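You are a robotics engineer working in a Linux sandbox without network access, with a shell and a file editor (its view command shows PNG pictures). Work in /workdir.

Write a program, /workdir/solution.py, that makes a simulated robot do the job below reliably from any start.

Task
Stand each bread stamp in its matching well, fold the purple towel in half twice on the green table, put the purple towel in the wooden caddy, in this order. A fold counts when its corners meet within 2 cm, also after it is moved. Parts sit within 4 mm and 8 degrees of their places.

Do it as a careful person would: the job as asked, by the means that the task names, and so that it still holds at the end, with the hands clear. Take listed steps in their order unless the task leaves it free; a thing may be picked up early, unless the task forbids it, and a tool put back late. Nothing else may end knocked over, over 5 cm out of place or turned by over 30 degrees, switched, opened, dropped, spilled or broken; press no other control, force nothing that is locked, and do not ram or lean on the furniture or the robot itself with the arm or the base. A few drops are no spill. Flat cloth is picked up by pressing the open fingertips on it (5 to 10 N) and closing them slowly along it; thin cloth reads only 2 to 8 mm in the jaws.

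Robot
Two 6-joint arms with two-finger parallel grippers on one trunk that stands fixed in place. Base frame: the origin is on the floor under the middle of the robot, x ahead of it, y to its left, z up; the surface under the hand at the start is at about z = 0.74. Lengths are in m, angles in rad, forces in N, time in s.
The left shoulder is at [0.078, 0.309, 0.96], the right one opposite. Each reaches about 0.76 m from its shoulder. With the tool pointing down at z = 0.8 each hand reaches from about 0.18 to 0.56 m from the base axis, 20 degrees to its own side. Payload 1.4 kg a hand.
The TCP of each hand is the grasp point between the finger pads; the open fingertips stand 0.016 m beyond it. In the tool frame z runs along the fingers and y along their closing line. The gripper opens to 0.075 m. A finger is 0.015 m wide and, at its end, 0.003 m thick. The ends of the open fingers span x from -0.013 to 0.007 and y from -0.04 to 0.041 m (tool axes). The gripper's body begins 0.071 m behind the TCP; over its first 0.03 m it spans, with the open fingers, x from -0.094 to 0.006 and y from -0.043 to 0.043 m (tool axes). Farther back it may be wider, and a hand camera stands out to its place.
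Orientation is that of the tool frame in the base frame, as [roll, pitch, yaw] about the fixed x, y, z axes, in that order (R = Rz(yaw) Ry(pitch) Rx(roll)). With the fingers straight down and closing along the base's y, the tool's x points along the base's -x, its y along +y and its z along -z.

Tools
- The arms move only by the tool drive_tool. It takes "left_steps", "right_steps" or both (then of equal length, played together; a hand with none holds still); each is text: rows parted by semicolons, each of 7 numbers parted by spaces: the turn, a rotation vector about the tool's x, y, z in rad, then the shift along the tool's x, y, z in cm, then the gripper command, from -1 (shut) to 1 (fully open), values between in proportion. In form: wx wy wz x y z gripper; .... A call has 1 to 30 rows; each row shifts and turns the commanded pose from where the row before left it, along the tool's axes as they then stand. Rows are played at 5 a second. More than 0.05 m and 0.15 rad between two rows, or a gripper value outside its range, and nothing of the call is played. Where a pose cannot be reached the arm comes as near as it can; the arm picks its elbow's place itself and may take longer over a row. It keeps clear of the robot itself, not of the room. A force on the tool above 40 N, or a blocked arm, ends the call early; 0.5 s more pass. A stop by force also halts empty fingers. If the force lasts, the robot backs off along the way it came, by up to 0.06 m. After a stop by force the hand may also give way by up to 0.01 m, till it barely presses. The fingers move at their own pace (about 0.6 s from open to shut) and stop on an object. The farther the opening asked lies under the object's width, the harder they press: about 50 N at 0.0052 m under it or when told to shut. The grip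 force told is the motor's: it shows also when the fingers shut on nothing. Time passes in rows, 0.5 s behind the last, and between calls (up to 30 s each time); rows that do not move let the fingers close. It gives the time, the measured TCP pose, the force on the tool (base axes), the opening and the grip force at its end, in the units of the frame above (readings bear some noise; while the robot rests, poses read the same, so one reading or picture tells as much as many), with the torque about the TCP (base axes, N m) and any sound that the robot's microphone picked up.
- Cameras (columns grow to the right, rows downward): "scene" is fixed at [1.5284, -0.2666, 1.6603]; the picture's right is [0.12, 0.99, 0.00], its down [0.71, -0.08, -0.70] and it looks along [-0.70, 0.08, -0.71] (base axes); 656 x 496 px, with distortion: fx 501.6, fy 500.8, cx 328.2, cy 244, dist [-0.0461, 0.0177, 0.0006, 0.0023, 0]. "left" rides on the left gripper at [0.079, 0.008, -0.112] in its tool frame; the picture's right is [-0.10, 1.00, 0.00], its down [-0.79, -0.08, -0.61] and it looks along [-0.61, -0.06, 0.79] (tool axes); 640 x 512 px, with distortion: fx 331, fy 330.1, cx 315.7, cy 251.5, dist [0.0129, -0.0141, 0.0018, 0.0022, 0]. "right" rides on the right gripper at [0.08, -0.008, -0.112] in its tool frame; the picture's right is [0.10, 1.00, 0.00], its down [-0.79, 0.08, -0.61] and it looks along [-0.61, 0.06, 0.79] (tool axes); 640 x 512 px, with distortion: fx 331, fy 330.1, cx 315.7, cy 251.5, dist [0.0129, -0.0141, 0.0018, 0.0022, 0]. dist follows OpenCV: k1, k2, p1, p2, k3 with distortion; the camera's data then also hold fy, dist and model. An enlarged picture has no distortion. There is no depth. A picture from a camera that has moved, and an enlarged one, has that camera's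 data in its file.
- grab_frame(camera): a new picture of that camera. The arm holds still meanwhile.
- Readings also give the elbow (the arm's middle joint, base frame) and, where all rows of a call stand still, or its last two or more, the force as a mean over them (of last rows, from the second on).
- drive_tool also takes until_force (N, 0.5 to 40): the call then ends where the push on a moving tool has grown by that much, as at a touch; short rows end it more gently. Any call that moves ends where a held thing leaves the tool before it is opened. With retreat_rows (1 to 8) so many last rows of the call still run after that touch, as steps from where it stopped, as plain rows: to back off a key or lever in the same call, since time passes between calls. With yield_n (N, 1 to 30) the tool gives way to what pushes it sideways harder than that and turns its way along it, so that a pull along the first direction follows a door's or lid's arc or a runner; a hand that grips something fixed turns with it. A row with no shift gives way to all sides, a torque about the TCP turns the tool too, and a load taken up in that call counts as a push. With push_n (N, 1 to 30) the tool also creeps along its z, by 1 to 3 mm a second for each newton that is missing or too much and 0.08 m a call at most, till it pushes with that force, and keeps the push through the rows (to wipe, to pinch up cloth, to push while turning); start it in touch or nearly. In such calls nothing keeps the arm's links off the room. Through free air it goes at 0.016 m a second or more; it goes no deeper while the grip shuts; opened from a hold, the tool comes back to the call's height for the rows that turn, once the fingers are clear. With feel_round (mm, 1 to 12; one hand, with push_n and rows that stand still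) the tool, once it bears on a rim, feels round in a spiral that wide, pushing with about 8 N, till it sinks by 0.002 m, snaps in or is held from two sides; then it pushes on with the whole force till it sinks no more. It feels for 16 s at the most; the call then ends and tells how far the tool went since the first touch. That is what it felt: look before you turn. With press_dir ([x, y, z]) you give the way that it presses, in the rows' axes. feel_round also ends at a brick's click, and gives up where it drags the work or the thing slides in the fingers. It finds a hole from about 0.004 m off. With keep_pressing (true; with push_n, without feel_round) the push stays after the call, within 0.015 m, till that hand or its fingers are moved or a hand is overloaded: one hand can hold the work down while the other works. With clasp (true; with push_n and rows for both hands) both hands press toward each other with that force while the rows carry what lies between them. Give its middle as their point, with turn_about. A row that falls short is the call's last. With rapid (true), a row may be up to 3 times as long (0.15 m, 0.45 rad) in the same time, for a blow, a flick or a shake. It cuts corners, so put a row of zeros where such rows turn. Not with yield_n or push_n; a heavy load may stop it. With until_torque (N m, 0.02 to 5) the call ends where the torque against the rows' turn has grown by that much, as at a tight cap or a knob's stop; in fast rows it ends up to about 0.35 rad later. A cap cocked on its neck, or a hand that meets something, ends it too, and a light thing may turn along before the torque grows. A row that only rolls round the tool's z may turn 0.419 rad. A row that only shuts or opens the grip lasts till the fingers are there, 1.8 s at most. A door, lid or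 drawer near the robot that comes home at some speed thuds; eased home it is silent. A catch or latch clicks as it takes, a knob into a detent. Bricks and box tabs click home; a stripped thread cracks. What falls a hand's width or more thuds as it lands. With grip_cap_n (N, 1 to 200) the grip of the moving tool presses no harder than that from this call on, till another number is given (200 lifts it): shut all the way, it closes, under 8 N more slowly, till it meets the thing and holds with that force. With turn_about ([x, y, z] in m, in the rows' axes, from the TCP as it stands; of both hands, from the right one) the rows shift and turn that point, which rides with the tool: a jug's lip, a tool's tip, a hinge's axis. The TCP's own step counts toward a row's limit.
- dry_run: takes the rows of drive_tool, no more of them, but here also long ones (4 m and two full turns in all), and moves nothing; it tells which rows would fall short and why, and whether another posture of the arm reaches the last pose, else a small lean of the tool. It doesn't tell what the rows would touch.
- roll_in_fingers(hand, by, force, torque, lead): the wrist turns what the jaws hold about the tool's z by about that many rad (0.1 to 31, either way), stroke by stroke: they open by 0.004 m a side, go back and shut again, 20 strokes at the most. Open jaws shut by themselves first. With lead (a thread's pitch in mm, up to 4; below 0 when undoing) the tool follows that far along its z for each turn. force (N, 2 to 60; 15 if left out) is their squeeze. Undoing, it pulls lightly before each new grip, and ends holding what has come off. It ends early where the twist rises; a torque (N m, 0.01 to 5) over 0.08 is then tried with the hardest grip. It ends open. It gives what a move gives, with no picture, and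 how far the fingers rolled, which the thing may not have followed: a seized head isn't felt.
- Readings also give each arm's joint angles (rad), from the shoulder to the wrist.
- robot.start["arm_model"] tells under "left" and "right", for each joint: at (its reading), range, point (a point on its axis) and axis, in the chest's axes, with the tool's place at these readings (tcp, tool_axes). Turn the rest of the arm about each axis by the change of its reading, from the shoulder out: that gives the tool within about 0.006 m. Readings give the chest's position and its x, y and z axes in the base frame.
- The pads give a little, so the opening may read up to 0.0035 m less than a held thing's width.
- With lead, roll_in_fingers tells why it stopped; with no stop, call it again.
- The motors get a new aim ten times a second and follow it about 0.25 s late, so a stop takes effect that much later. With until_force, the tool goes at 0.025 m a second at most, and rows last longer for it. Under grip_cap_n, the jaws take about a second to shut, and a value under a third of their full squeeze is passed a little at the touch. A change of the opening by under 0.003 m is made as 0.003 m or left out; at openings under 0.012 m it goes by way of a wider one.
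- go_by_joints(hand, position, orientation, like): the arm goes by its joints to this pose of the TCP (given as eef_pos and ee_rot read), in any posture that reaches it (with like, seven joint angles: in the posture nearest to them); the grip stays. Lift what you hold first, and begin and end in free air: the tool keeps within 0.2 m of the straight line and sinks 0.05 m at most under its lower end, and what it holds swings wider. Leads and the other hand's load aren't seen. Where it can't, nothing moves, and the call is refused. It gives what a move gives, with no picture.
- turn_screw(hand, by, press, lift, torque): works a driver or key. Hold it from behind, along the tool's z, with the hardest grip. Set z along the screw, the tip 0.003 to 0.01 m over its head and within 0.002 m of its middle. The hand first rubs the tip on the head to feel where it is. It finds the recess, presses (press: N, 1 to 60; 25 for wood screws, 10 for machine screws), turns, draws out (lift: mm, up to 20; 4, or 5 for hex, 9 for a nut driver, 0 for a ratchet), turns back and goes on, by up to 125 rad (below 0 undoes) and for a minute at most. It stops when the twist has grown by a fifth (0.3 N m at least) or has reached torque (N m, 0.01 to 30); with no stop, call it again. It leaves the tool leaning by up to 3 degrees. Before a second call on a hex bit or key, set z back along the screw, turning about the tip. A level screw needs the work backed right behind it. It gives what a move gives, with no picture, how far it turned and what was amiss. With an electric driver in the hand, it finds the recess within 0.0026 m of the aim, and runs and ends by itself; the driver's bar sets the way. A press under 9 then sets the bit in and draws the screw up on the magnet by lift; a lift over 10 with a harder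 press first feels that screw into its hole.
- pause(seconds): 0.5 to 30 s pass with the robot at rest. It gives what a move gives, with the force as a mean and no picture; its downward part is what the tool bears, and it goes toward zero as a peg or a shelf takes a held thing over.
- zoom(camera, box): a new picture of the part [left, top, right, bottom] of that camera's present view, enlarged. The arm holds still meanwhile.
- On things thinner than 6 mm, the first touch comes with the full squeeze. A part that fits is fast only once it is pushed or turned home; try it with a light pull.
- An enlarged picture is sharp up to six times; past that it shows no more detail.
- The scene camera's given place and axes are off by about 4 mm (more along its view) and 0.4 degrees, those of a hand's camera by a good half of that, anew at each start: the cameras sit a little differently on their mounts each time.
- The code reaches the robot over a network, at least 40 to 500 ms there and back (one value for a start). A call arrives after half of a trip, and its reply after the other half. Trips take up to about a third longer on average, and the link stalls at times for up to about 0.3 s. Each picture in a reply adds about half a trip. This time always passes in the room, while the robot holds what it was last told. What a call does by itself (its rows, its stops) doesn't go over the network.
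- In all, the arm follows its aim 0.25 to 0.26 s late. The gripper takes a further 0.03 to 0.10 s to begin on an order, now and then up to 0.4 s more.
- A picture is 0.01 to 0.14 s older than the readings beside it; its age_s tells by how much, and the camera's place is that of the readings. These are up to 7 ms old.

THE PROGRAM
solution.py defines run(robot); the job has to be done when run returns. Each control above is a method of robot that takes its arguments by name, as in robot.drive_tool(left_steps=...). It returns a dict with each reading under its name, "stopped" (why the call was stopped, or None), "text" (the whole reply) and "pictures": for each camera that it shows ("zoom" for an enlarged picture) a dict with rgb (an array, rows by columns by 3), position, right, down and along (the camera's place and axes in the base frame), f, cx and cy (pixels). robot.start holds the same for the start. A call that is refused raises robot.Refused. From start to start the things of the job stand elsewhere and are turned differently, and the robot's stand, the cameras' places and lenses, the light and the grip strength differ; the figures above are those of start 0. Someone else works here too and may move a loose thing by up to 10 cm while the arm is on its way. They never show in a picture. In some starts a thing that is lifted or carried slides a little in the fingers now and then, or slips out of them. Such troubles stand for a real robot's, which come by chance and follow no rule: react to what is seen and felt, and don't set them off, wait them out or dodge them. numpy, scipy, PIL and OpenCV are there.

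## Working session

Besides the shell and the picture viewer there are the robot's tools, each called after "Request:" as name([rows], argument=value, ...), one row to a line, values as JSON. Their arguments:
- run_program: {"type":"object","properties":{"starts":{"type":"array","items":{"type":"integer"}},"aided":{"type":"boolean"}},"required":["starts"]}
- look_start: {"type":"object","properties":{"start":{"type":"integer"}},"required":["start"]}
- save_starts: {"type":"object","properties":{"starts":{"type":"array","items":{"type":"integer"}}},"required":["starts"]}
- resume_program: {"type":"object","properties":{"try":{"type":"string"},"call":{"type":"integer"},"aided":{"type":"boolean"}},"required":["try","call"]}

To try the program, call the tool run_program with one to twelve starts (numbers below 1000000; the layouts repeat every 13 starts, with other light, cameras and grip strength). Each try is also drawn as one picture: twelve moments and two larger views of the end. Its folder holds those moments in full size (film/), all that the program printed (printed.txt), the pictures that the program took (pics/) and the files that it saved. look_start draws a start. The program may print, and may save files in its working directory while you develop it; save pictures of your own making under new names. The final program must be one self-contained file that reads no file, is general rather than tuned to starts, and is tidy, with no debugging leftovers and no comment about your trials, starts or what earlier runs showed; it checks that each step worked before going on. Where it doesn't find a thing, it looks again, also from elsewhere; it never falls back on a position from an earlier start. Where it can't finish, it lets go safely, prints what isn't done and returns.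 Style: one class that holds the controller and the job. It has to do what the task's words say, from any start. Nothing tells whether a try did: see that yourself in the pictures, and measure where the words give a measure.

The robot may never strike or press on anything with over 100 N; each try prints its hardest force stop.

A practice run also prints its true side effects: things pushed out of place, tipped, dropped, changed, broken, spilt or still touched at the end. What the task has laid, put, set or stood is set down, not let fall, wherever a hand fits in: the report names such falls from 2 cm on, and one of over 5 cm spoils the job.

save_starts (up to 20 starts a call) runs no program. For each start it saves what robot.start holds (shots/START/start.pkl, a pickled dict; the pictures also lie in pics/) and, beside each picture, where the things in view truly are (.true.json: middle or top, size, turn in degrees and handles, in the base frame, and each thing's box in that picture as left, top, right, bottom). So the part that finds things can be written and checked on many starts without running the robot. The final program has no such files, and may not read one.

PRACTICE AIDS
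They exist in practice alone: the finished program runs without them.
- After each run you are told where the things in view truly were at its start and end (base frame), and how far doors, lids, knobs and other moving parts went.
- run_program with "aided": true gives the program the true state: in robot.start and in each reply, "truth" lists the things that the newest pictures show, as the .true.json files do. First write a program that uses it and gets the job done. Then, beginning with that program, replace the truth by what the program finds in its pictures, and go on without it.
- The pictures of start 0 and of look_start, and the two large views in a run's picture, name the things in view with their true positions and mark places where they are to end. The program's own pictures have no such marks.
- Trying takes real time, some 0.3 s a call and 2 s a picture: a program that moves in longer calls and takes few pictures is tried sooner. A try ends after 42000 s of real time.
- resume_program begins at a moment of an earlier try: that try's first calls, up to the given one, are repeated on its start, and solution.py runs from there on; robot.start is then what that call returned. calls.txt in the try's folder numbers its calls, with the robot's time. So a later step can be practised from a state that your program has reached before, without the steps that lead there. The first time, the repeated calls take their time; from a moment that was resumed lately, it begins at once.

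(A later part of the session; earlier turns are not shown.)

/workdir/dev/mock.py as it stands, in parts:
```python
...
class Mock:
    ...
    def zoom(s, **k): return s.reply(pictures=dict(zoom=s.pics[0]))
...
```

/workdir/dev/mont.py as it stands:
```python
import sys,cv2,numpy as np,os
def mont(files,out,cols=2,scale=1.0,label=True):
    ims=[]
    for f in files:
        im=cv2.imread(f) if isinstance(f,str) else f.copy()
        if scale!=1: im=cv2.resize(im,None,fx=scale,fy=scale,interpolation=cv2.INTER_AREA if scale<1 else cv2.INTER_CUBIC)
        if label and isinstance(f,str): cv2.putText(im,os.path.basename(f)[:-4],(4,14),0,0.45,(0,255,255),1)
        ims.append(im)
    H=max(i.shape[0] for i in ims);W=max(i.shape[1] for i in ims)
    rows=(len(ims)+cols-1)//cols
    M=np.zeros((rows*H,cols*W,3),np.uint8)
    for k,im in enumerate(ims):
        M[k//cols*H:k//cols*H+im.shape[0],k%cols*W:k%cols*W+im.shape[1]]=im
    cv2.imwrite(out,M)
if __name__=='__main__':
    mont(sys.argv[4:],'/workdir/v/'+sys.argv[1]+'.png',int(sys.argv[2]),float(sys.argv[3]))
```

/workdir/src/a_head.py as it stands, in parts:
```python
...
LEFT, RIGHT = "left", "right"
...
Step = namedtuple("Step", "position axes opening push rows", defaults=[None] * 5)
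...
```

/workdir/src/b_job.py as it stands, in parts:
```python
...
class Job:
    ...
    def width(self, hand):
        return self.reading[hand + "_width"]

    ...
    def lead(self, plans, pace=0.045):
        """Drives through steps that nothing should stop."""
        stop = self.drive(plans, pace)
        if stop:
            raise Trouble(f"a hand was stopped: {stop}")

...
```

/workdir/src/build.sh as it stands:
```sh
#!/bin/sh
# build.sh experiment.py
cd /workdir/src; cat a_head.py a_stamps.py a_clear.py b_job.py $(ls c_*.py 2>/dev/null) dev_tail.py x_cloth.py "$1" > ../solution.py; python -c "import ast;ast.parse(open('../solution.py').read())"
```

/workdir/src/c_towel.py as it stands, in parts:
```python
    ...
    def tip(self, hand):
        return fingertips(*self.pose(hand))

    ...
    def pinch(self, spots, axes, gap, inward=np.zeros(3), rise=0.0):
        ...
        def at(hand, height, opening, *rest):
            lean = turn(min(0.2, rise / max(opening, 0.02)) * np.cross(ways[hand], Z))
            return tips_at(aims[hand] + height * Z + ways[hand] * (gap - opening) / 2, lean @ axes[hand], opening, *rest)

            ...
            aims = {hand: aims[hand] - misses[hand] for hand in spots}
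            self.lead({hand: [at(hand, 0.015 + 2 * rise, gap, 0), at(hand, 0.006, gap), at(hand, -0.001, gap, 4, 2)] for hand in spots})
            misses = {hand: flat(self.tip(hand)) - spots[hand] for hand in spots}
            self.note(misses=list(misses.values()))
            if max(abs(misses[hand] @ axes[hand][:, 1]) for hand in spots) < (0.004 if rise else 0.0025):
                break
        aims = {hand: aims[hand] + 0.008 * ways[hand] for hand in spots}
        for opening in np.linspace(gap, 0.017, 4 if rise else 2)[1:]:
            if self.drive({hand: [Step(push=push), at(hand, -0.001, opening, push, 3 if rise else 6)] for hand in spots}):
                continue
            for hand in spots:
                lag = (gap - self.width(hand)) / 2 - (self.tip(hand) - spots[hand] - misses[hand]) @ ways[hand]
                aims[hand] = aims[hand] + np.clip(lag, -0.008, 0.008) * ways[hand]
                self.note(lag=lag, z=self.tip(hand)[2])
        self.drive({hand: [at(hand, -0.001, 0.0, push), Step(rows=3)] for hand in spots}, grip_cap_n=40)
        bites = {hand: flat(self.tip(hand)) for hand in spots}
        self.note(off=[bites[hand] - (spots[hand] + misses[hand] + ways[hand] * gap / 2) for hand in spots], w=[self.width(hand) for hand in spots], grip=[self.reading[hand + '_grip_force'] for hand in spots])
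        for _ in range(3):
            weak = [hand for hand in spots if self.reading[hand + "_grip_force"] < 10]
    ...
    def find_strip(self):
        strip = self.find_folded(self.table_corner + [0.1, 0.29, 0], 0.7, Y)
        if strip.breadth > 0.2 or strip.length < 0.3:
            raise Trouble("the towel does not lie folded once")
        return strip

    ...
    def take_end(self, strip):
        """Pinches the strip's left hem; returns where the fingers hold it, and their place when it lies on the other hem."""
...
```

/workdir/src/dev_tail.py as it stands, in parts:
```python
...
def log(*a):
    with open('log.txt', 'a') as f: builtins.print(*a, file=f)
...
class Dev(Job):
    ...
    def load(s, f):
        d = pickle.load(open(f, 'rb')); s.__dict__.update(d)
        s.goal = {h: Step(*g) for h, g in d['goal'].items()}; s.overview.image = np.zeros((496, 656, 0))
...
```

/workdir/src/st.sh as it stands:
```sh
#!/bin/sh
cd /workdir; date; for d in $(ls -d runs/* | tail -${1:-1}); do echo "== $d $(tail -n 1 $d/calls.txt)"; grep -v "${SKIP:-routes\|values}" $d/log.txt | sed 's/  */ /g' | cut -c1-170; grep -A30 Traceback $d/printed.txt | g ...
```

```bash
cd /workdir; sed -i 's/^SKEW = .*/SKEW = {LEFT: 0.0, RIGHT: 0.0}; LOOP = -0.003/' src/dev_tail.py; grep -A1 "note #\(27\|28\|29\|30\|31\|32\|33\)\|TEXT" runs/093_start3/log.txt | cut -c1-150 | grep -v '^--'; echo; grep -A1 "note #\(29\|30\|31\|32\)" runs/092_start3/log.txt | cut -c1-150 | grep -v '^--'
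cat > src/e71.py <<'EOF'
def watch(j):
    old = j.drive
    def drive(*a, **k):
        r = old(*a, **k)
        if j.tip(RIGHT)[2] < 0.75: j.robot.zoom(camera='right', box=[205, 130, 425, 306]); log('   w', j.width(RIGHT), 'tip', j.tip(RIGHT), j.reading['right_force'])
        return r
    j.drive = drive
def run(robot):
    j = Dev(robot); j.load('/workdir/runs/092_start9/035_state.pkl'); strip = j.find_strip(); watch(j)
    bite, end = j.take_end(strip)
    j.lead({RIGHT: [Step(j.goal[RIGHT].position + 0.02 * Z, push=0, rows=2), Step(j.goal[RIGHT].position + 0.05 * Z - 0.02 * Y)]}); j.robot.zoom(camera='right', box=[205, 130, 425, 306]); j.peek(bite, 'up', 0.25)
EOF
sh src/build.sh e71.py; sed -n 34,37p runs/092_start9/calls.txt
```

```text
  note #27 shift [-0.003 -0.003  0.   ] score 0.9368000030517578
  note #28 shift [0.002 0.004 0.   ] score 0.9289000034332275
  note #29 misses [[-0.0008  0.0004  0.    ]
 [-0.0018 -0.0016  0.    ]]
  TEXT 30 stopped in row 5 (left hand): the held thing left the tool; the commanded pose is now the measured one
  note #31 off [[ 0.0002  0.0006  0.    ]
 [-0.0016  0.0009  0.    ]] w [0.0006 0.0019] grip [ 0.5 50.1]
  note #33 w [0.     0.0019] grip [17.5 50.3]

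  note #29 misses [[-0.0023  0.0029  0.    ]
 [-0.0027 -0.0016  0.    ]]
  note #30 misses [[ 0.001  -0.0025  0.    ]
 [-0.0007 -0.0018  0.    ]]
  note #31 lag 0.012 z 0.7429
  note #31 lag 0.0117 z 0.7391
  note #32 off [[-0.0001 -0.0005  0.    ]
 [-0.0012  0.0024  0.    ]] w [0.0019 0.0019] grip [50.1 50. ]
34 71.5 s drive_tool
35 76.0 s drive_tool
36 76.1 s zoom
37 76.4 s zoom
```

Request:
resume_program(try="092_start9", call=35, aided=true)

```text
start 9: the program crashed; ended at 81 s after 2 calls; force stops 0; side effects: none; picture: runs/094_start9/film.png
truly, at the start (base frame, m): wooden caddy middle [0.52, 0.19, 0.755], turned 90.0 degrees; smallest bread stamp middle [0.471, 0.505, 0.754], turned -179.0 degrees; small bread stamp middle [0.665, 0.386, 0.796], turned -93.0 degrees; medium bread stamp middle [0.406, 0.4, 0.796], turned 90.0 degrees; large bread stamp middle [0.482, 0.37, 0.796], turned 176.0 degrees; largest bread stamp middle [0.574, 0.397, 0.796], turned -87.0 degrees; purple towel middle [0.511, -0.349, 0.738], its own corners [[0.709, -0.145, 0.741], [0.397, -0.094, 0.742], [0.321, -0.546, 0.73], [0.633, -0.539, 0.675]], 96% lying open; green table top [0.72, 0.07, 0.74], turned 90.0 degrees; wooden caddy top [0.52, 0.154, 0.748], turned 90.0 degrees; stamp board middle [0.54, 0.4, 0.745], turned 90.0 degrees
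truly, at the end (base frame, m): wooden caddy middle [0.52, 0.19, 0.755], turned 90.0 degrees; smallest bread stamp middle [0.471, 0.505, 0.754], turned -179.0 degrees; small bread stamp middle [0.665, 0.386, 0.796], turned -93.0 degrees; medium bread stamp middle [0.406, 0.4, 0.796], turned 90.0 degrees; large bread stamp middle [0.482, 0.37, 0.796], turned 176.0 degrees; largest bread stamp middle [0.574, 0.397, 0.796], turned -87.0 degrees; purple towel middle [0.414, -0.232, 0.742], its own corners [[0.338, 0.003, 0.741], [0.329, -0.005, 0.743], [0.349, -0.461, 0.743], [0.347, -0.455, 0.741]], 53% lying open; green table top [0.72, 0.07, 0.74], turned 90.0 degrees; wooden caddy top [0.52, 0.154, 0.748], turned 90.0 degrees; stamp board middle [0.54, 0.4, 0.745], turned 90.0 degrees
Traceback (most recent call last):
  File "solution.py", line 1665, in run
    bite, end = j.take_end(strip)
                ~~~~~~~~~~^^^^^^^
  File "solution.py", line 1423, in take_end
    self.travel(RIGHT, tips_at(corner + 0.03 * across - 0.014 * along + 0.08 * Z, axes, 0.048))
    ~~~~~~~~~~~^^^^^^^^^^^^^^^^^^^^^^^^^^^^^^^^^^^^^^^^^^^^^^^^^^^^^^^^^^^^^^^^^^^^^^^^^^^^^^^^
  File "solution.py", line 1087, in travel
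    self.lead({hand: min(routes, key=lambda route: route[0])[1][1:]}, 0.028 if self.held else 0.04)
    ~~~~~~~~~^^^^^^^^^^^^^^^^^^^^^^^^^^^^^^^^^^^^^^^^^^^^^^^^^^^^^^^^^^^^^^^^^^^^^^^^^^^^^^^^^^^^^^
  File "solution.py", line 726, in lead
    stop = self.drive(plans, pace)
  File "solution.py", line 1659, in drive
    r = old(*a, **k)
  File "solution.py", line 1565, in drive
    if s.overview is not None: s.save()
                               ~~~~~~^^
  File "solution.py", line 1580, in save
    pickle.dump({k: v for k, v in s.__dict__.items() if k not in ('robot', 'reading', 'fit_log') and not k.startswith('overview')} | dict(goal={h: tuple(g) for h, g in s.goal.items()}, overview=Record(K=s.overview.K, R=s.overview.R, t=s.overview.t, image=np.zeros((*s.overview.image.shape[:2], 0)))), open('%03d_' % s.robot.n + name, 'wb'))
    ~~~~~~~~~~~^^^^^^^^^^^^^^^^^^^^^^^^^^^^^^^^^^^^^^^^^^^^^^^^^^^^^^^^^^^^^^^^^^^^^^^^^^^^^^^^^^^^^^^^^^^^^^^^^^^^^^^^^^^^^^^^^^^^^^^^^^^^^^^^^^^^^^^^^^^^^^^^^^^^^^^^^^^^^^^^^^^^^^^^^^^^^^^^^^^^^^^^^^^^^^^^^^^^^^^^^^^^^^^^^^^^^^^^^^^^^^^^^^^^^^^^^^^^^^^^^^^^^^^^^^^^^^^^^^^^^^^^^^^^^^^^^^^^^^^^^^^^^^^^^^^^^^^^^^^^^^^^^^^^^^^^^^^^^^^^^^^^^
AttributeError: Can't get local object 'watch.<locals>.drive'
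```

```bash
cd /workdir; SKIP='routes' sh src/st.sh 1; python dev/mont.py a 4 0.62 $(ls $(ls -d runs/* | tail -1)/pics/*zoom.png | tail -8)
```

```text
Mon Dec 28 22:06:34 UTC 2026
== runs/094_start9 37 80.6 s drive_tool
TOWEL seen #1 [[0.338, 0.003, 0.741], [0.329, -0.005, 0.743], [0.349, -0.461, 0.743], [0.347, -0.455, 0.741]] 1-0, 2-3 [-9 -8 2] [ 2 -6 2] top 0.756 open 0.53
  File "solution.py", line 1659, in drive
    r = old(*a, **k)
  File "solution.py", line 1565, in drive
    if s.overview is not None: s.save()
  File "solution.py", line 1580, in save
    pickle.dump({k: v for k, v in s.__dict__.items() if k not in ('robot', 'reading', 'fit_log') and not k.startswith('overview')} | dict(goal={h: tuple(g) for 
AttributeError: Can't get local object 'watch.<locals>.drive'
```

View /workdir/v/a.png

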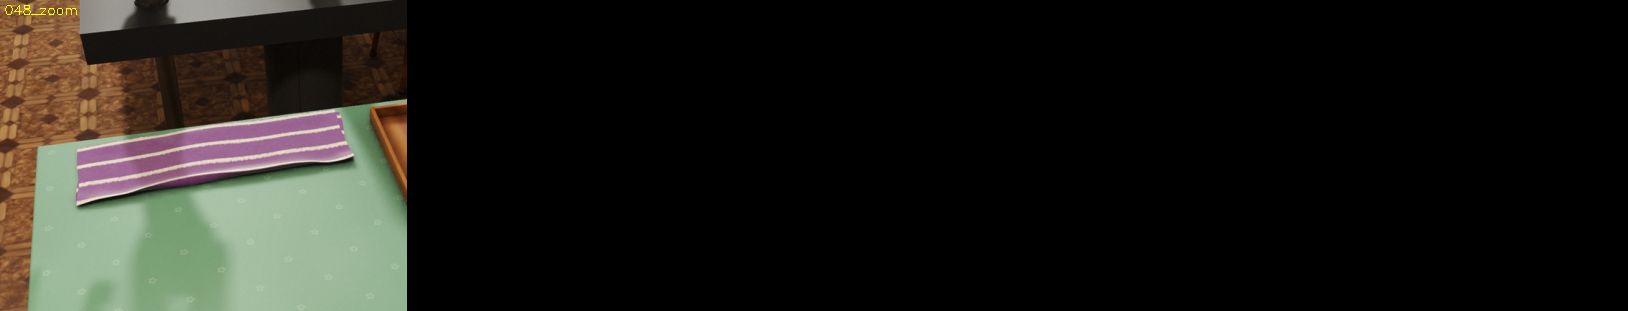

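```bash
cd /workdir; python - <<'EOF'
s = open('src/c_towel.py').read()
def rep(a, b):
    global s
    assert s.count(a) == 1, a
    s = s.replace(a, b)
rep("""            if self.drive({hand: [Step(push=push), at(hand, -0.001, opening, push, 3 if rise else 6)] for hand in spots}):
                continue
""", """            for _ in range(3):  # cloth that springs up between the jaws can stop the call
                if not self.drive({hand: [Step(opening=max(opening, self.width(hand)), push=push), at(hand, -0.001, opening, push, 3 if rise else 6)]
                                   for hand in spots}):
                    break
""")
open('src/c_towel.py', 'w').write(s)
EOF
cat > src/e71.py <<'EOF'
def watch():
    old = Dev.drive
    def drive(j, *a, **k):
        r = old(j, *a, **k)
        if j.tip(RIGHT)[2] < 0.75: j.robot.zoom(camera='right', box=[205, 130, 425, 306]); log('   w', j.width(RIGHT), 'tip', j.tip(RIGHT), j.reading['right_force'])
        return r
    Dev.drive = drive
def run(robot):
    j = Dev(robot); j.load('/workdir/runs/092_start9/035_state.pkl'); strip = j.find_strip(); watch()
    bite, end = j.take_end(strip)
    j.lead({RIGHT: [Step(j.goal[RIGHT].position + 0.02 * Z, push=0, rows=2), Step(j.goal[RIGHT].position + 0.05 * Z - 0.02 * Y)]}); j.robot.zoom(camera='right', box=[205, 130, 425, 306]); j.peek(bite, 'up', 0.25)
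EOF
sh src/build.sh e71.py
```

```text
(no output)
```

Request:
resume_program(try="092_start9", call=35, aided=true)

```text
start 9: the program ran to its end; ended at 92 s after 16 calls; force stops 0; side effects: bc towel is still touched; picture: runs/095_start9/film.png
truly, at the start (base frame, m): wooden caddy middle [0.52, 0.19, 0.755], turned 90.0 degrees; smallest bread stamp middle [0.471, 0.505, 0.754], turned -179.0 degrees; small bread stamp middle [0.665, 0.386, 0.796], turned -93.0 degrees; medium bread stamp middle [0.406, 0.4, 0.796], turned 90.0 degrees; large bread stamp middle [0.482, 0.37, 0.796], turned 176.0 degrees; largest bread stamp middle [0.574, 0.397, 0.796], turned -87.0 degrees; purple towel middle [0.511, -0.349, 0.738], its own corners [[0.709, -0.145, 0.741], [0.397, -0.094, 0.742], [0.321, -0.546, 0.73], [0.633, -0.539, 0.675]], 96% lying open; green table top [0.72, 0.07, 0.74], turned 90.0 degrees; wooden caddy top [0.52, 0.154, 0.748], turned 90.0 degrees; stamp board middle [0.54, 0.4, 0.745], turned 90.0 degrees
truly, at the end (base frame, m): wooden caddy middle [0.52, 0.19, 0.755], turned 90.0 degrees; smallest bread stamp middle [0.471, 0.505, 0.754], turned -179.0 degrees; small bread stamp middle [0.665, 0.386, 0.796], turned -93.0 degrees; medium bread stamp middle [0.406, 0.4, 0.796], turned 90.0 degrees; large bread stamp middle [0.482, 0.37, 0.796], turned 176.0 degrees; largest bread stamp middle [0.574, 0.397, 0.796], turned -87.0 degrees; purple towel middle [0.415, -0.238, 0.748], its own corners [[0.363, -0.038, 0.789], [0.36, -0.07, 0.828], [0.349, -0.46, 0.743], [0.347, -0.454, 0.741]], 48% lying open; green table top [0.72, 0.07, 0.74], turned 90.0 degrees; wooden caddy top [0.52, 0.154, 0.748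], turned 90.0 degrees; stamp board middle [0.54, 0.4, 0.745], turned 90.0 degrees
```

```bash
cd /workdir; SKIP='routes' sh src/st.sh 1; python dev/mont.py a 4 0.62 $(ls $(ls -d runs/* | tail -1)/pics/*zoom.png | tail -8)
```

```text
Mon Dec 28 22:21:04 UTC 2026
== runs/095_start9 51 91.6 s zoom
TOWEL seen #1 [[0.338, 0.003, 0.741], [0.329, -0.005, 0.743], [0.349, -0.461, 0.743], [0.347, -0.455, 0.741]] 1-0, 2-3 [-9 -8 2] [ 2 -6 2] top 0.756 open 0.53
 w 0.048 tip [ 0.4037 -0.0166 0.7399] [-0.3, -0.4, 5.9]
 note #5 misses [[0.0006 0.0014 0. ]]
 w 0.0382 tip [ 0.4047 -0.0164 0.7395] [0.5, 3.4, 4.5]
 note #7 lag 0.0051 z 0.7395
 w 0.0281 tip [ 0.407 -0.0256 0.7398] [4.8, 5.9, 3.7]
 note #9 lag 0.0009 z 0.7398
 w 0.0156 tip [ 0.4073 -0.034 0.7398] [-0.5, 0.4, 5.0]
 note #11 lag -0.0013 z 0.7398
 w 0.0023 tip [ 0.4076 -0.0451 0.7405] [0.3, 2.3, 4.6]
 note #13 off [[ 0.0028 -0.0044 0. ]] w [0.0023] grip [35.5]
 note #13 corner [ 0.3307 -0.006 0.74 ] close [ 0.3304 -0.0035 0.74 ] bite [ 0.4076 -0.0451 0.74 ] tail [ 0.3509 -0.4631 0.74 ]
TOWEL up #16 [[0.362, -0.038, 0.789], [0.36, -0.073, 0.828], [0.349, -0.46, 0.743], [0.347, -0.454, 0.741]] 1-0, 2-3 [ -2 -35 39] [ 2 -6 2] top 0.828 open 0.48
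 widths 0.0749 0.0023
```

View /workdir/v/a.png

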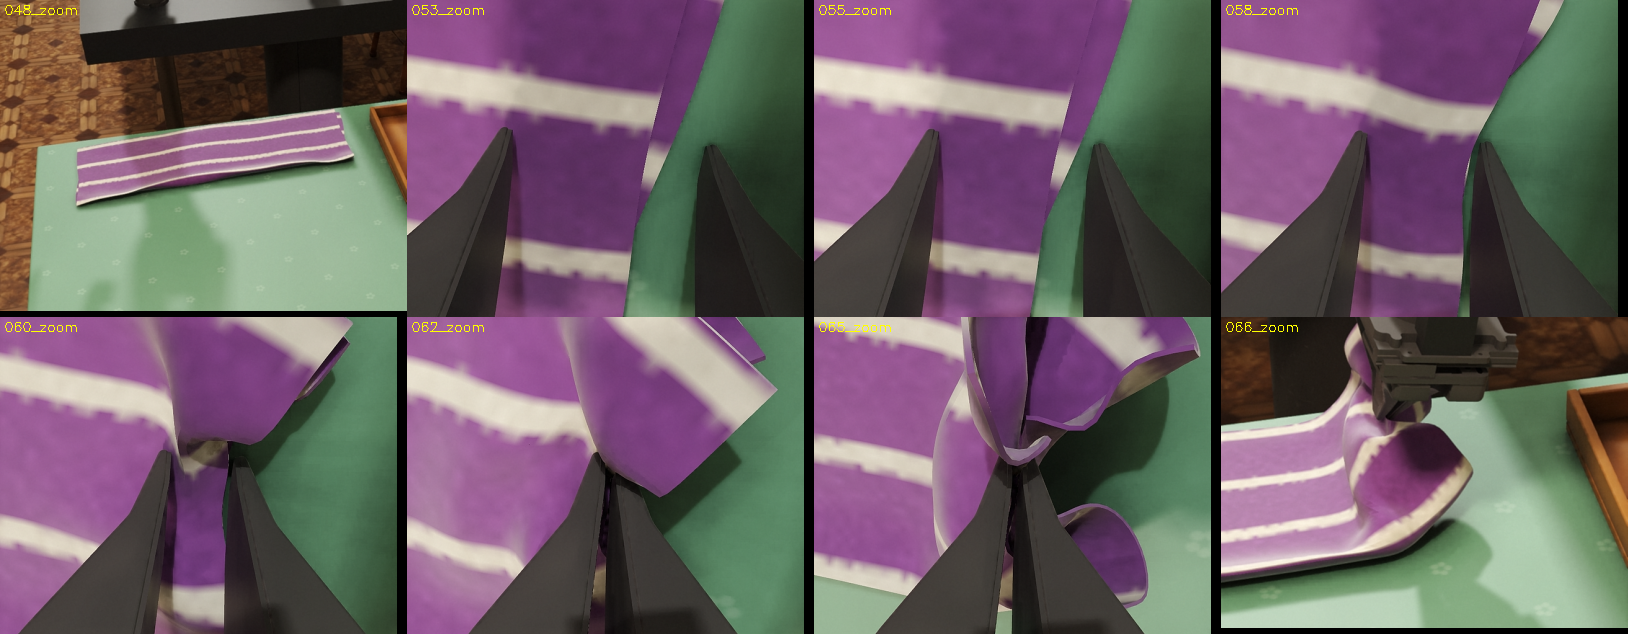

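```bash
cd /workdir; ls src; cat src/build.sh; wc -l src/*.py; cat src/c_towel.py
```

```text
a_clear.py
a_head.py
a_stamps.py
b_job.py
build.sh
c_a_stamps.py
c_b_stamps.py
c_towel.py
cl.sh
dev_tail.py
e63.py
e64.py
e65.py
e66.py
e67.py
e68.py
e69.py
e70.py
e71.py
last.sh
st.sh
x_cloth.py
#!/bin/sh
# build.sh experiment.py
cd /workdir/src; cat a_head.py a_stamps.py a_clear.py b_job.py $(ls c_*.py 2>/dev/null) dev_tail.py x_cloth.py "$1" > ../solution.py; python -c "import ast;ast.parse(open('../solution.py').read())"
    47 src/a_clear.py
   514 src/a_head.py
    97 src/a_stamps.py
   217 src/b_job.py
   106 src/c_a_stamps.py
   236 src/c_b_stamps.py
   327 src/c_towel.py
   113 src/dev_tail.py
     5 src/e63.py
    27 src/e64.py
    14 src/e65.py
     5 src/e66.py
     8 src/e67.py
    18 src/e68.py
     5 src/e69.py
     8 src/e70.py
    11 src/e71.py
     0 src/x_cloth.py
  1758 total

    # ---- handling cloth

    def tip(self, hand):
        return fingertips(*self.pose(hand))

    def leaning(self, hand, point, axes, way, *rest, **named):
        """The step to a point with the fingers leaned toward a way as little as the arm's reach allows."""
        for lean in np.arange(0, 1.2, 0.02):
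            step = tips_at(point, turn(lean * np.cross(way, Z)) @ axes, *rest, **named)
            if self.room(hand, *step[:2]) > 0.06:
                return step
        raise Trouble(f"the {hand} hand can't reach {point.round(2)}")

    def reaching(self, hand, point, axes, *rest, **named):
        return self.leaning(hand, point, axes, unit(flat(point) - flat(shoulder(hand))), *rest, **named)

    def check_hold(self, *hands):
        if min(self.width(hand) for hand in hands) < 0.0012:
            raise Trouble("the towel is not in the fingers")

    def pinch(self, spots, axes, gap, inward=np.zeros(3), rise=0.0):
        """Presses the open fingertips on the cloth and closes them along it; returns where they hold it.

        At an edge, the outer finger slides on the table to catch every layer, while the one that lies
        inward, higher by rise, stays still so that the layers don't slide on each other.
        """
        ways = {hand: level(heading(axes[hand][:, 1])) * np.sign(axes[hand][:, 1] @ inward) for hand in spots}
        aims, misses, push = dict(spots), dict.fromkeys(spots, 0), 4 if rise else 7

        def at(hand, height, opening, *rest):
            lean = turn(min(0.2, rise / max(opening, 0.02)) * np.cross(ways[hand], Z))
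            return tips_at(aims[hand] + height * Z + ways[hand] * (gap - opening) / 2, lean @ axes[hand], opening, *rest)

        for _ in range(3):
            aims = {hand: aims[hand] - misses[hand] for hand in spots}
            self.lead({hand: [at(hand, 0.015 + 2 * rise, gap, 0), at(hand, 0.006, gap), at(hand, -0.001, gap, 4, 2)] for hand in spots})
            misses = {hand: flat(self.tip(hand)) - spots[hand] for hand in spots}
            self.note(misses=list(misses.values()))
            if max(abs(misses[hand] @ axes[hand][:, 1]) for hand in spots) < (0.004 if rise else 0.0025):
                break
        aims = {hand: aims[hand] + 0.008 * ways[hand] for hand in spots}
        for opening in np.linspace(gap, 0.017, 4 if rise else 2)[1:]:
            for _ in range(3):  # cloth that springs up between the jaws can stop the call
                if not self.drive({hand: [Step(opening=max(opening, self.width(hand)), push=push), at(hand, -0.001, opening, push, 3 if rise else 6)]
                                   for hand in spots}):
                    break
            for hand in spots:
                lag = (gap - self.width(hand)) / 2 - (self.tip(hand) - spots[hand] - misses[hand]) @ ways[hand]
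                aims[hand] = aims[hand] + np.clip(lag, -0.008, 0.008) * ways[hand]
                self.note(lag=lag, z=self.tip(hand)[2])
        self.drive({hand: [at(hand, -0.001, 0.0, push), Step(rows=3)] for hand in spots}, grip_cap_n=40)
        bites = {hand: flat(self.tip(hand)) for hand in spots}
        self.note(off=[bites[hand] - (spots[hand] + misses[hand] + ways[hand] * gap / 2) for hand in spots], w=[self.width(hand) for hand in spots], grip=[self.reading[hand + '_grip_force'] for hand in spots])
        for _ in range(3):
            weak = [hand for hand in spots if self.reading[hand + "_grip_force"] < 10]
            if weak:
                self.drive({hand: [tips_at(bites[hand], self.goal[hand].axes, push=0)] for hand in spots})
                self.drive({hand: [Step(opening=self.width(hand) + 0.004), Step(opening=0.0), Step(rows=2)] for hand in weak})
                self.note(w=[self.width(hand) for hand in spots], grip=[self.reading[hand + '_grip_force'] for hand in spots])
        self.check_hold(*spots)
        return bites

    def slide(self, hand, points, angles, push, jaws=None, opening=FULL_OPENING):
        """Presses the open fingertips on cloth and leads it through these points, turned by these angles."""
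        azimuths = np.arange(0, 2 * np.pi, 0.1) if jaws is None else heading(jaws) + np.array([-1, 1]) * np.pi / 2
        spins, choices = np.array([turn(angle * Z) for angle in angles]), []
        for azimuth, tilt in product(azimuths, np.arange(-0.6, 0.81, 0.1)):
            axes = spins @ tool_axes(azimuth, tilt)
            positions = points - axes @ FINGERTIP
            room, rolls = self.room(hand, positions + 0.03 * Z, axes).min(), self.joints(hand, positions, axes)[:, 5]
            if room > 0.02 and abs(np.diff(rolls)).max() < 2:
                choices.append((abs(tilt) + 20 * max(0, 0.15 - room) + 0.05 * abs(rolls).max(), positions, axes))
        for _, positions, axes in sorted(choices, key=lambda choice: choice[0]):
            if hand_gaps(positions + 0.005 * Z, axes, opening, self.bodies()).min() > 0.006:
                break
        else:
            raise Trouble(f"the {hand} hand can't slide the towel there")
        leg = points[-1] - points[-2]
        positions[-1] += leg * min(0.3, 0.009 / (np.linalg.norm(leg) + 1e-9))  # as far as the soft joints trail
        steps = [Step(*pose) for pose in zip(positions, axes)]
        self.note(slide=axes[0][:, 2], jaws=axes[0][:, 1], shift=points[-1] - points[0], angle=angles[-1])
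        self.travel(hand, Step(positions[0] + 0.035 * Z, axes[0], opening))
        self.lead({hand: [Step(positions[0] + 0.012 * Z), steps[0]._replace(push=push, rows=3), *steps[1:], Step(rows=1), Step(push=0),
                          Step(positions[-1] + 0.04 * Z)]}, 0.03)
        self.travel(hand, Step(*self.rest_pose(hand), FULL_OPENING))

    # ---- finding the towel

    def find_towel(self):
        """The open towel's middle and the directions of its sides, from its far edge."""
        for width in (0.75, 1.0):
            middle = self.table_corner + [0.2, 0.28, 0]
            view = self.scene_view(middle, width)
            points = towel_points(view, middle)
            if len(points) > 0.55 * TOWEL_WIDTH * TOWEL_LENGTH * 1e6:
                far_left, far_right = corner_of(points, X + Y), corner_of(points, X - Y)
                along = unit(far_left - far_right)
                across = np.cross(along, Z)
                whole = np.linalg.norm(far_left - far_right) > TOWEL_LENGTH - 0.015
                far = (far_left + far_right) / 2 if whole else far_left - TOWEL_LENGTH / 2 * along
                return Record(view=view, middle=far - TOWEL_WIDTH / 2 * across, across=across, along=along, whole=whole)
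        raise Trouble("the towel is not seen lying open")

    def find_folded(self, middle, width, way, height=0.003):
        """The rectangle around the folded towel. It is looked for around a point, then all over its side of the table."""
        for middle, width in ((middle, width), (self.table_corner + [0.2, 0.39, 0], 1.0)):
            view = self.scene_view(middle, width)
            points = towel_points(view, middle, height)
            points = points[points[:, 1] > self.table_corner[1]]
            pixels = project(view, points)
            if len(points) > 0.12 * TOWEL_WIDTH * TOWEL_LENGTH * 1e6 and (pixels > 4).all() and (pixels < np.array(view.image.shape[1::-1]) - 5).all():
                return rectangle_of(points, way)
        raise Trouble("the towel is not seen")

    def find_strip(self):
        strip = self.find_folded(self.table_corner + [0.1, 0.29, 0], 0.7, Y)
        if strip.breadth > 0.2 or strip.length < 0.3:
            raise Trouble("the towel does not lie folded once")
        return strip

    def find_packet(self, middle, height=0.003):
        """The twice folded towel, whose length points to its loop."""
        packet = self.find_folded(middle, 0.5, self.loop, height)
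        if packet.breadth > 0.22 or packet.length > 0.3:
            raise Trouble("the towel does not lie folded twice")
        self.loop = packet.along
        return packet

    # ---- folding

    def drag_towel(self, towel, shift):
        """Slides the open towel by the side that leads."""
        spots = [towel.middle + (TOWEL_LENGTH / 2 - 0.05) * np.sign(shift @ towel.along) * towel.along + part * towel.across
                 for part in np.arange(-0.11, 0.111, 0.01)]
        for spot in sorted(spots, key=lambda spot: -unit(spot - towel.middle) @ shift):
            ends = np.array([spot, spot + shift])
            if ends[:, 0].min() > self.table_corner[0] + 0.035:
                with suppress(Trouble):
                    return self.slide(RIGHT, ends - 0.002 * Z, [0, 0], 5, towel.along, 0.05)
        raise Trouble("the towel can't be slid within reach")

    def middle_grips(self, towel, shift=0):
        """Where and how the hands would take the open towel's long middle line, and how far they have to lean for it."""
        spots = {hand: towel.middle + shift + SIDE[hand] * HALF_SPAN * towel.along for hand in SIDE}
        if min(spot[0] for spot in spots.values()) > self.table_corner[0] + 0.045:
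            with suppress(Trouble):
                axes = {hand: self.leaning(hand, spots[hand] + 0.03 * Z, tool_axes(heading(-towel.along), 0), -towel.along).axes for hand in SIDE}
                return spots, axes, np.arccos(min(-one[2, 2] for one in axes.values()))
        return spots, None, np.pi

    def towel_within_reach(self):
        """Slides the towel till both hands reach its long middle line; returns it with their spots and axes."""
        for _ in range(4):
            towel = self.find_towel()
            spots, axes, lean = self.middle_grips(towel)
            self.note(lean=lean)
            if towel.whole and lean < 0.53:
                return towel, spots, axes
            aside = self.caddy.t[1] - 0.17 - TOWEL_LENGTH / 2 * towel.along[1] - TOWEL_WIDTH / 2 * abs(towel.across[1]) - towel.middle[1]
            shifts = [aside * Y + ahead * X for ahead in np.arange(-0.07, 0.071, 0.01)]
            self.drag_towel(towel, min(shifts, key=lambda shift: max(0.4, self.middle_grips(towel, shift)[2]) + 2 * abs(shift[0])))
        raise Trouble("the towel does not come within reach")

    def fold_lengthwise(self):
        """Lifts the towel by its long middle line, so that the halves hang together, and draws it back onto the table."""
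        towel, spots, axes = self.towel_within_reach()
        self.lead(self.swing({hand: tips_at(spots[hand] + 0.03 * Z, axes[hand], 0.04) for hand in SIDE}))
        for hand in SIDE:
            shift, score = cloth_shift(self.hand_view(hand), towel.view, spots[hand])
            self.note(shift=shift, score=score)
            if score < 0.7 or abs(shift).max() > 0.015:
                raise Trouble("the towel is not where it was")
            spots[hand] = spots[hand] + shift + SKEW[hand] * towel.across
        self.pinch(spots, axes, 0.04)
        edge = flat([self.table_corner[0], self.caddy.t[1] - 0.41])

        def held(hand, ahead, height, *rest, **named):
            straight = turn(-heading(towel.across) * Z) @ axes[hand]
            return self.leaning(hand, edge + [ahead, SIDE[hand] * HALF_SPAN, height], straight, -Y, *rest, **named)

        self.lead({hand: [tips_at(spots[hand] + 0.02 * Z, axes[hand], push=0, rows=2), held(hand, towel.middle[0] - edge[0] - 0.06, 0.13),
                          held(hand, -0.03, 0.17), held(hand, -0.03, 0.05)] for hand in SIDE}, 0.03)
        self.note(w=[self.width(hand) for hand in SIDE], grip=[self.reading[hand + '_grip_force'] for hand in SIDE])
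        self.lead({hand: [held(hand, 0.09, 0.035), held(hand, 0.16, 0.015), held(hand, 0.172, 0.012, 0.024, rows=2),
                          held(hand, 0.19, 0.012, rows=2), held(hand, 0.18, 0.065)] for hand in SIDE}, 0.02)
        self.park(*SIDE)
        self.find_strip()

    def strip_within_reach(self):
        """Slides the strip, if need be, till it lies along the table's near edge."""
        goal = self.table_corner + [0.1, 0.31, 0]
        for _ in range(4):
            strip = self.find_strip()
            middle = strip.middle + (strip.length - TOWEL_LENGTH) / 2 * strip.along
            self.note(length=strip.length, breadth=strip.breadth, angle=heading(strip.along), miss=middle - goal)
            if strip.length > 0.44 and abs(strip.along[0]) < 0.15 and (abs(middle - goal) < [0.025, 0.06, 1]).all():
                return strip
            lead = 0.12 * np.sign((goal - middle)[1])
            self.slide(RIGHT, np.array([middle + lead * strip.along, goal + lead * Y]), [0, angle_between(strip.along, Y)], 5, X, 0.06)
        raise Trouble("the strip does not come to its place")

    def take_end(self, strip):
        """Pinches the strip's left hem; returns where the fingers hold it, and their place when it lies on the other hem."""
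        corner, tail = (corner_of(strip.points, side * strip.along - strip.across) for side in (1, -1))
        along, across = strip.along, strip.across
        axes = self.leaning(RIGHT, corner + 0.078 * across + 0.025 * Z, tool_axes(heading(across), 0), across).axes
        self.travel(RIGHT, tips_at(corner + 0.03 * across - 0.014 * along + 0.08 * Z, axes, 0.048))
        points = towel_points(self.hand_view(RIGHT), corner, 0.003)
        close = corner_of(points, along - across)
        if np.linalg.norm(close - corner) > 0.015:
            raise Trouble("the towel is not where it was")
        bite = self.pinch({RIGHT: border_of(points, close + 0.072 * across, along) - 0.014 * along}, {RIGHT: axes}, 0.048, -along, 0.004)[RIGHT]
        self.note(corner=corner, close=close, bite=bite, tail=tail)
        return bite, bite + tail - corner + 2 * (close - bite) @ along * along - ACROSS * across

    def upper_half_lacks(self, strip):
        """How much shorter than the lower half the strip's upper half is, going by the loop between them."""
        view, way = self.scene_view(strip.middle - 0.1 * strip.along, 0.45), strip.across - strip.along
        before = corner_of(strip.points, way)
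        drift = corner_of(towel_points(view, before, 0.003, (0.035, 0.035)), way) - before
        loop = border_of(towel_points(view, strip.middle, 0.007, (0.1, 0.1)), strip.middle - 0.04 * strip.across, strip.along)
        self.note(drift=drift, loop=loop - strip.middle)
        return 2 * ((loop - strip.middle) @ strip.along - min(0, drift @ strip.along) + LOOP)

    def fold_across(self):
        """Lays the strip's left end on the right one and slides both past the table's edge, where the pinched hem falls open."""
        strip = self.strip_within_reach()
        bite, end = self.take_end(strip)
        along, across, span = strip.along, strip.across, (bite - end) @ strip.along

        def laid(back, height, lean, *rest, **named):
            return self.leaning(RIGHT, end + back * along + height * Z, turn(lean * across) @ tool_axes(heading(across), 0.1), X, *rest, **named)

        self.lead({RIGHT: [laid(span, 0.02, 0, push=0, rows=2), laid(span - 0.05, 0.08, 0), laid(span - 0.14, 0.14, 0.1), laid(0.14, 0.12, 0.2),
                           laid(0.09, 0.065, 0.2), laid(0.055, 0.035, 0.17, rows=2)]}, 0.025)
        back = 0.055
        for _ in range(3):
            self.check_hold(RIGHT)
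            lack = self.upper_half_lacks(strip)
            self.note(lack=lack, back=back, miss=self.tip(RIGHT) - end - back * along, w=self.width(RIGHT))
            if lack < 0.005:
                break
            back = max(back - 0.9 * lack, -0.03)
            self.lead({RIGHT: [laid(back, 0.035, 0.17)]}, 0.012)
        edge = (self.table_corner[1] - end[1]) / along[1]
        self.lead({RIGHT: [laid(back - 0.01, 0.015, 0.1, rows=2), laid(back - 0.01, 0.006, 0.1, push=4, rows=3), Step(rows=1),
                           laid(edge - 0.002, 0.006, 0.1), Step(rows=1), laid(edge - 0.022, 0.004, 0.15, push=0, rows=3)]}, 0.02)
        self.lead({RIGHT: [Step(opening=0.04, rows=2), Step(rows=2), laid(edge - 0.032, 0.1, 0)]})
        self.park(RIGHT)
        self.loop = along
        self.find_packet(end + (edge + 0.08) * along)

    # ---- stowing

    def in_caddy(self, x, y, height=0.0):
        return placed(self.caddy, np.array([x, y, height]))

    def packet_to_caddy(self):
        """Slides the folded towel to the caddy's side and turns it so that its closed corner leads."""
        middle = self.table_corner + [0.1, 0.08, 0]
        for _ in range(5):
            packet = self.find_packet(middle)
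            goal, way = self.in_caddy(-0.05, -0.305), turn(0.58 * Z) @ self.caddy.R[:, 1]
            middle, angle = packet.middle + (packet.length - 0.25) / 2 * packet.along, angle_between(packet.along, way)
            self.note(length=packet.length, breadth=packet.breadth, miss=middle - goal, angle=angle)
            if np.linalg.norm(middle - goal) < 0.016 and -0.15 < angle < 0.08:
                return packet
            inside = flat([middle[0], max(middle[1], self.table_corner[1] + 0.17)])
            self.slide(RIGHT, np.array([middle, inside, (inside + goal) / 2, goal]) + 0.003 * Z, [0, 0, 0.55 * angle, 1.1 * angle], 6)
            middle, self.loop = goal, way
        raise Trouble("the folded towel does not come to the caddy")

    def draw_in(self):
        """Takes the folded towel by its loop, draws it over the caddy's wall and turns it into the compartment."""
        packet = self.packet_to_caddy()
        along, across = packet.along, packet.across
        side = border_of(packet.points, packet.middle + 0.06 * along, across)
        edge = border_of(packet.points, side - 0.025 * across, along, 0.01)

        def facing(point, way):
            """The hand's azimuth with the jaws along a way, as far as the wrist turns. Its bulk then keeps off the stamps."""
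            return max(heading(np.cross(Z, way)), heading(point - shoulder(LEFT)) - 1.85)

        axes = tool_axes(facing(edge, along), 0)
        self.travel(LEFT, self.reaching(LEFT, edge + 0.03 * (across - along) + 0.08 * Z, axes, 0.052))
        points = towel_points(self.hand_view(LEFT), edge, 0.01)
        close = border_of(points, edge, along, 0.01)
        self.note(edge=edge, close=close, side=border_of(points, side, across, 0.01) - side)
        if np.linalg.norm(close - edge) > 0.025 or np.linalg.norm(border_of(points, side, across, 0.01) - side) > 0.02:
            raise Trouble("the towel is not where it was")
        bite = self.pinch({LEFT: close - 0.017 * along}, {LEFT: axes}, 0.052, -along, 0.006)[LEFT]
        axes, angle = turn(-facing(edge, along) * Z) @ self.goal[LEFT].axes, angle_between(along, -self.caddy.R[:, 0])

        def held(point, part=0, *rest, **named):
            return self.reaching(LEFT, point, turn(facing(point, turn(part * angle * Z) @ along) * Z) @ axes, *rest, **named)

        self.go(held(bite + 0.02 * Z, push=0, rows=2), held(bite + 0.06 * Z), pace=0.025)
        self.peek(bite, "up")
        height = 0.068
        for x, y in ((-0.025, -0.135), (-0.015, -0.1), (-0.008, -0.065)):
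            self.go(held(self.in_caddy(x, y, height)), pace=0.02)
            self.check_hold(LEFT)
            if self.follow_caddy(self.scene_view(self.well(WHITE), 0.55)) > 0.005:  # a low layer pushes at the wall
                height += 0.03
                self.go(held(self.in_caddy(x, y - 0.03, height)), pace=0.02)
        self.go(held(self.in_caddy(0, -0.01, 0.04), 0.2), held(self.in_caddy(-0.028, 0.014, 0.03), 0.65),
                held(self.in_caddy(-0.076, 0.014, 0.022), 1.1), pace=0.02)
        self.loop = -self.caddy.R[:, 0]
        self.peek(self.in_caddy(0, -0.05), "turned")
        self.go(Step(opening=0.03, rows=2), Step(rows=1), held(self.in_caddy(-0.076, 0, 0.15), 1.1))
        self.park(LEFT)

    def stow_towel(self):
        """Brings the folded towel into the caddy and slides it till it lies clear of the walls."""
        if self.loop @ self.caddy.R[:, 0] > -0.9:
            self.draw_in()
        for slides in range(4):
            goal = self.in_caddy(-0.002, -0.034)
            packet = self.find_packet(goal, 0.012)
            angle, miss = angle_between(packet.along, -self.caddy.R[:, 0]), np.linalg.norm(packet.middle - goal)
            self.note(length=packet.length, breadth=packet.breadth, miss=packet.middle - goal, angle=angle)
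            if miss + 0.1 * abs(angle) < 0.012 + 0.004 * slides:
                return
            if slides < 3:
                self.slide(LEFT, np.array([packet.middle, goal]) + 0.011 * Z, [0, 1.1 * angle], 7)
        raise Trouble("the towel does not lie flat in the caddy")
```

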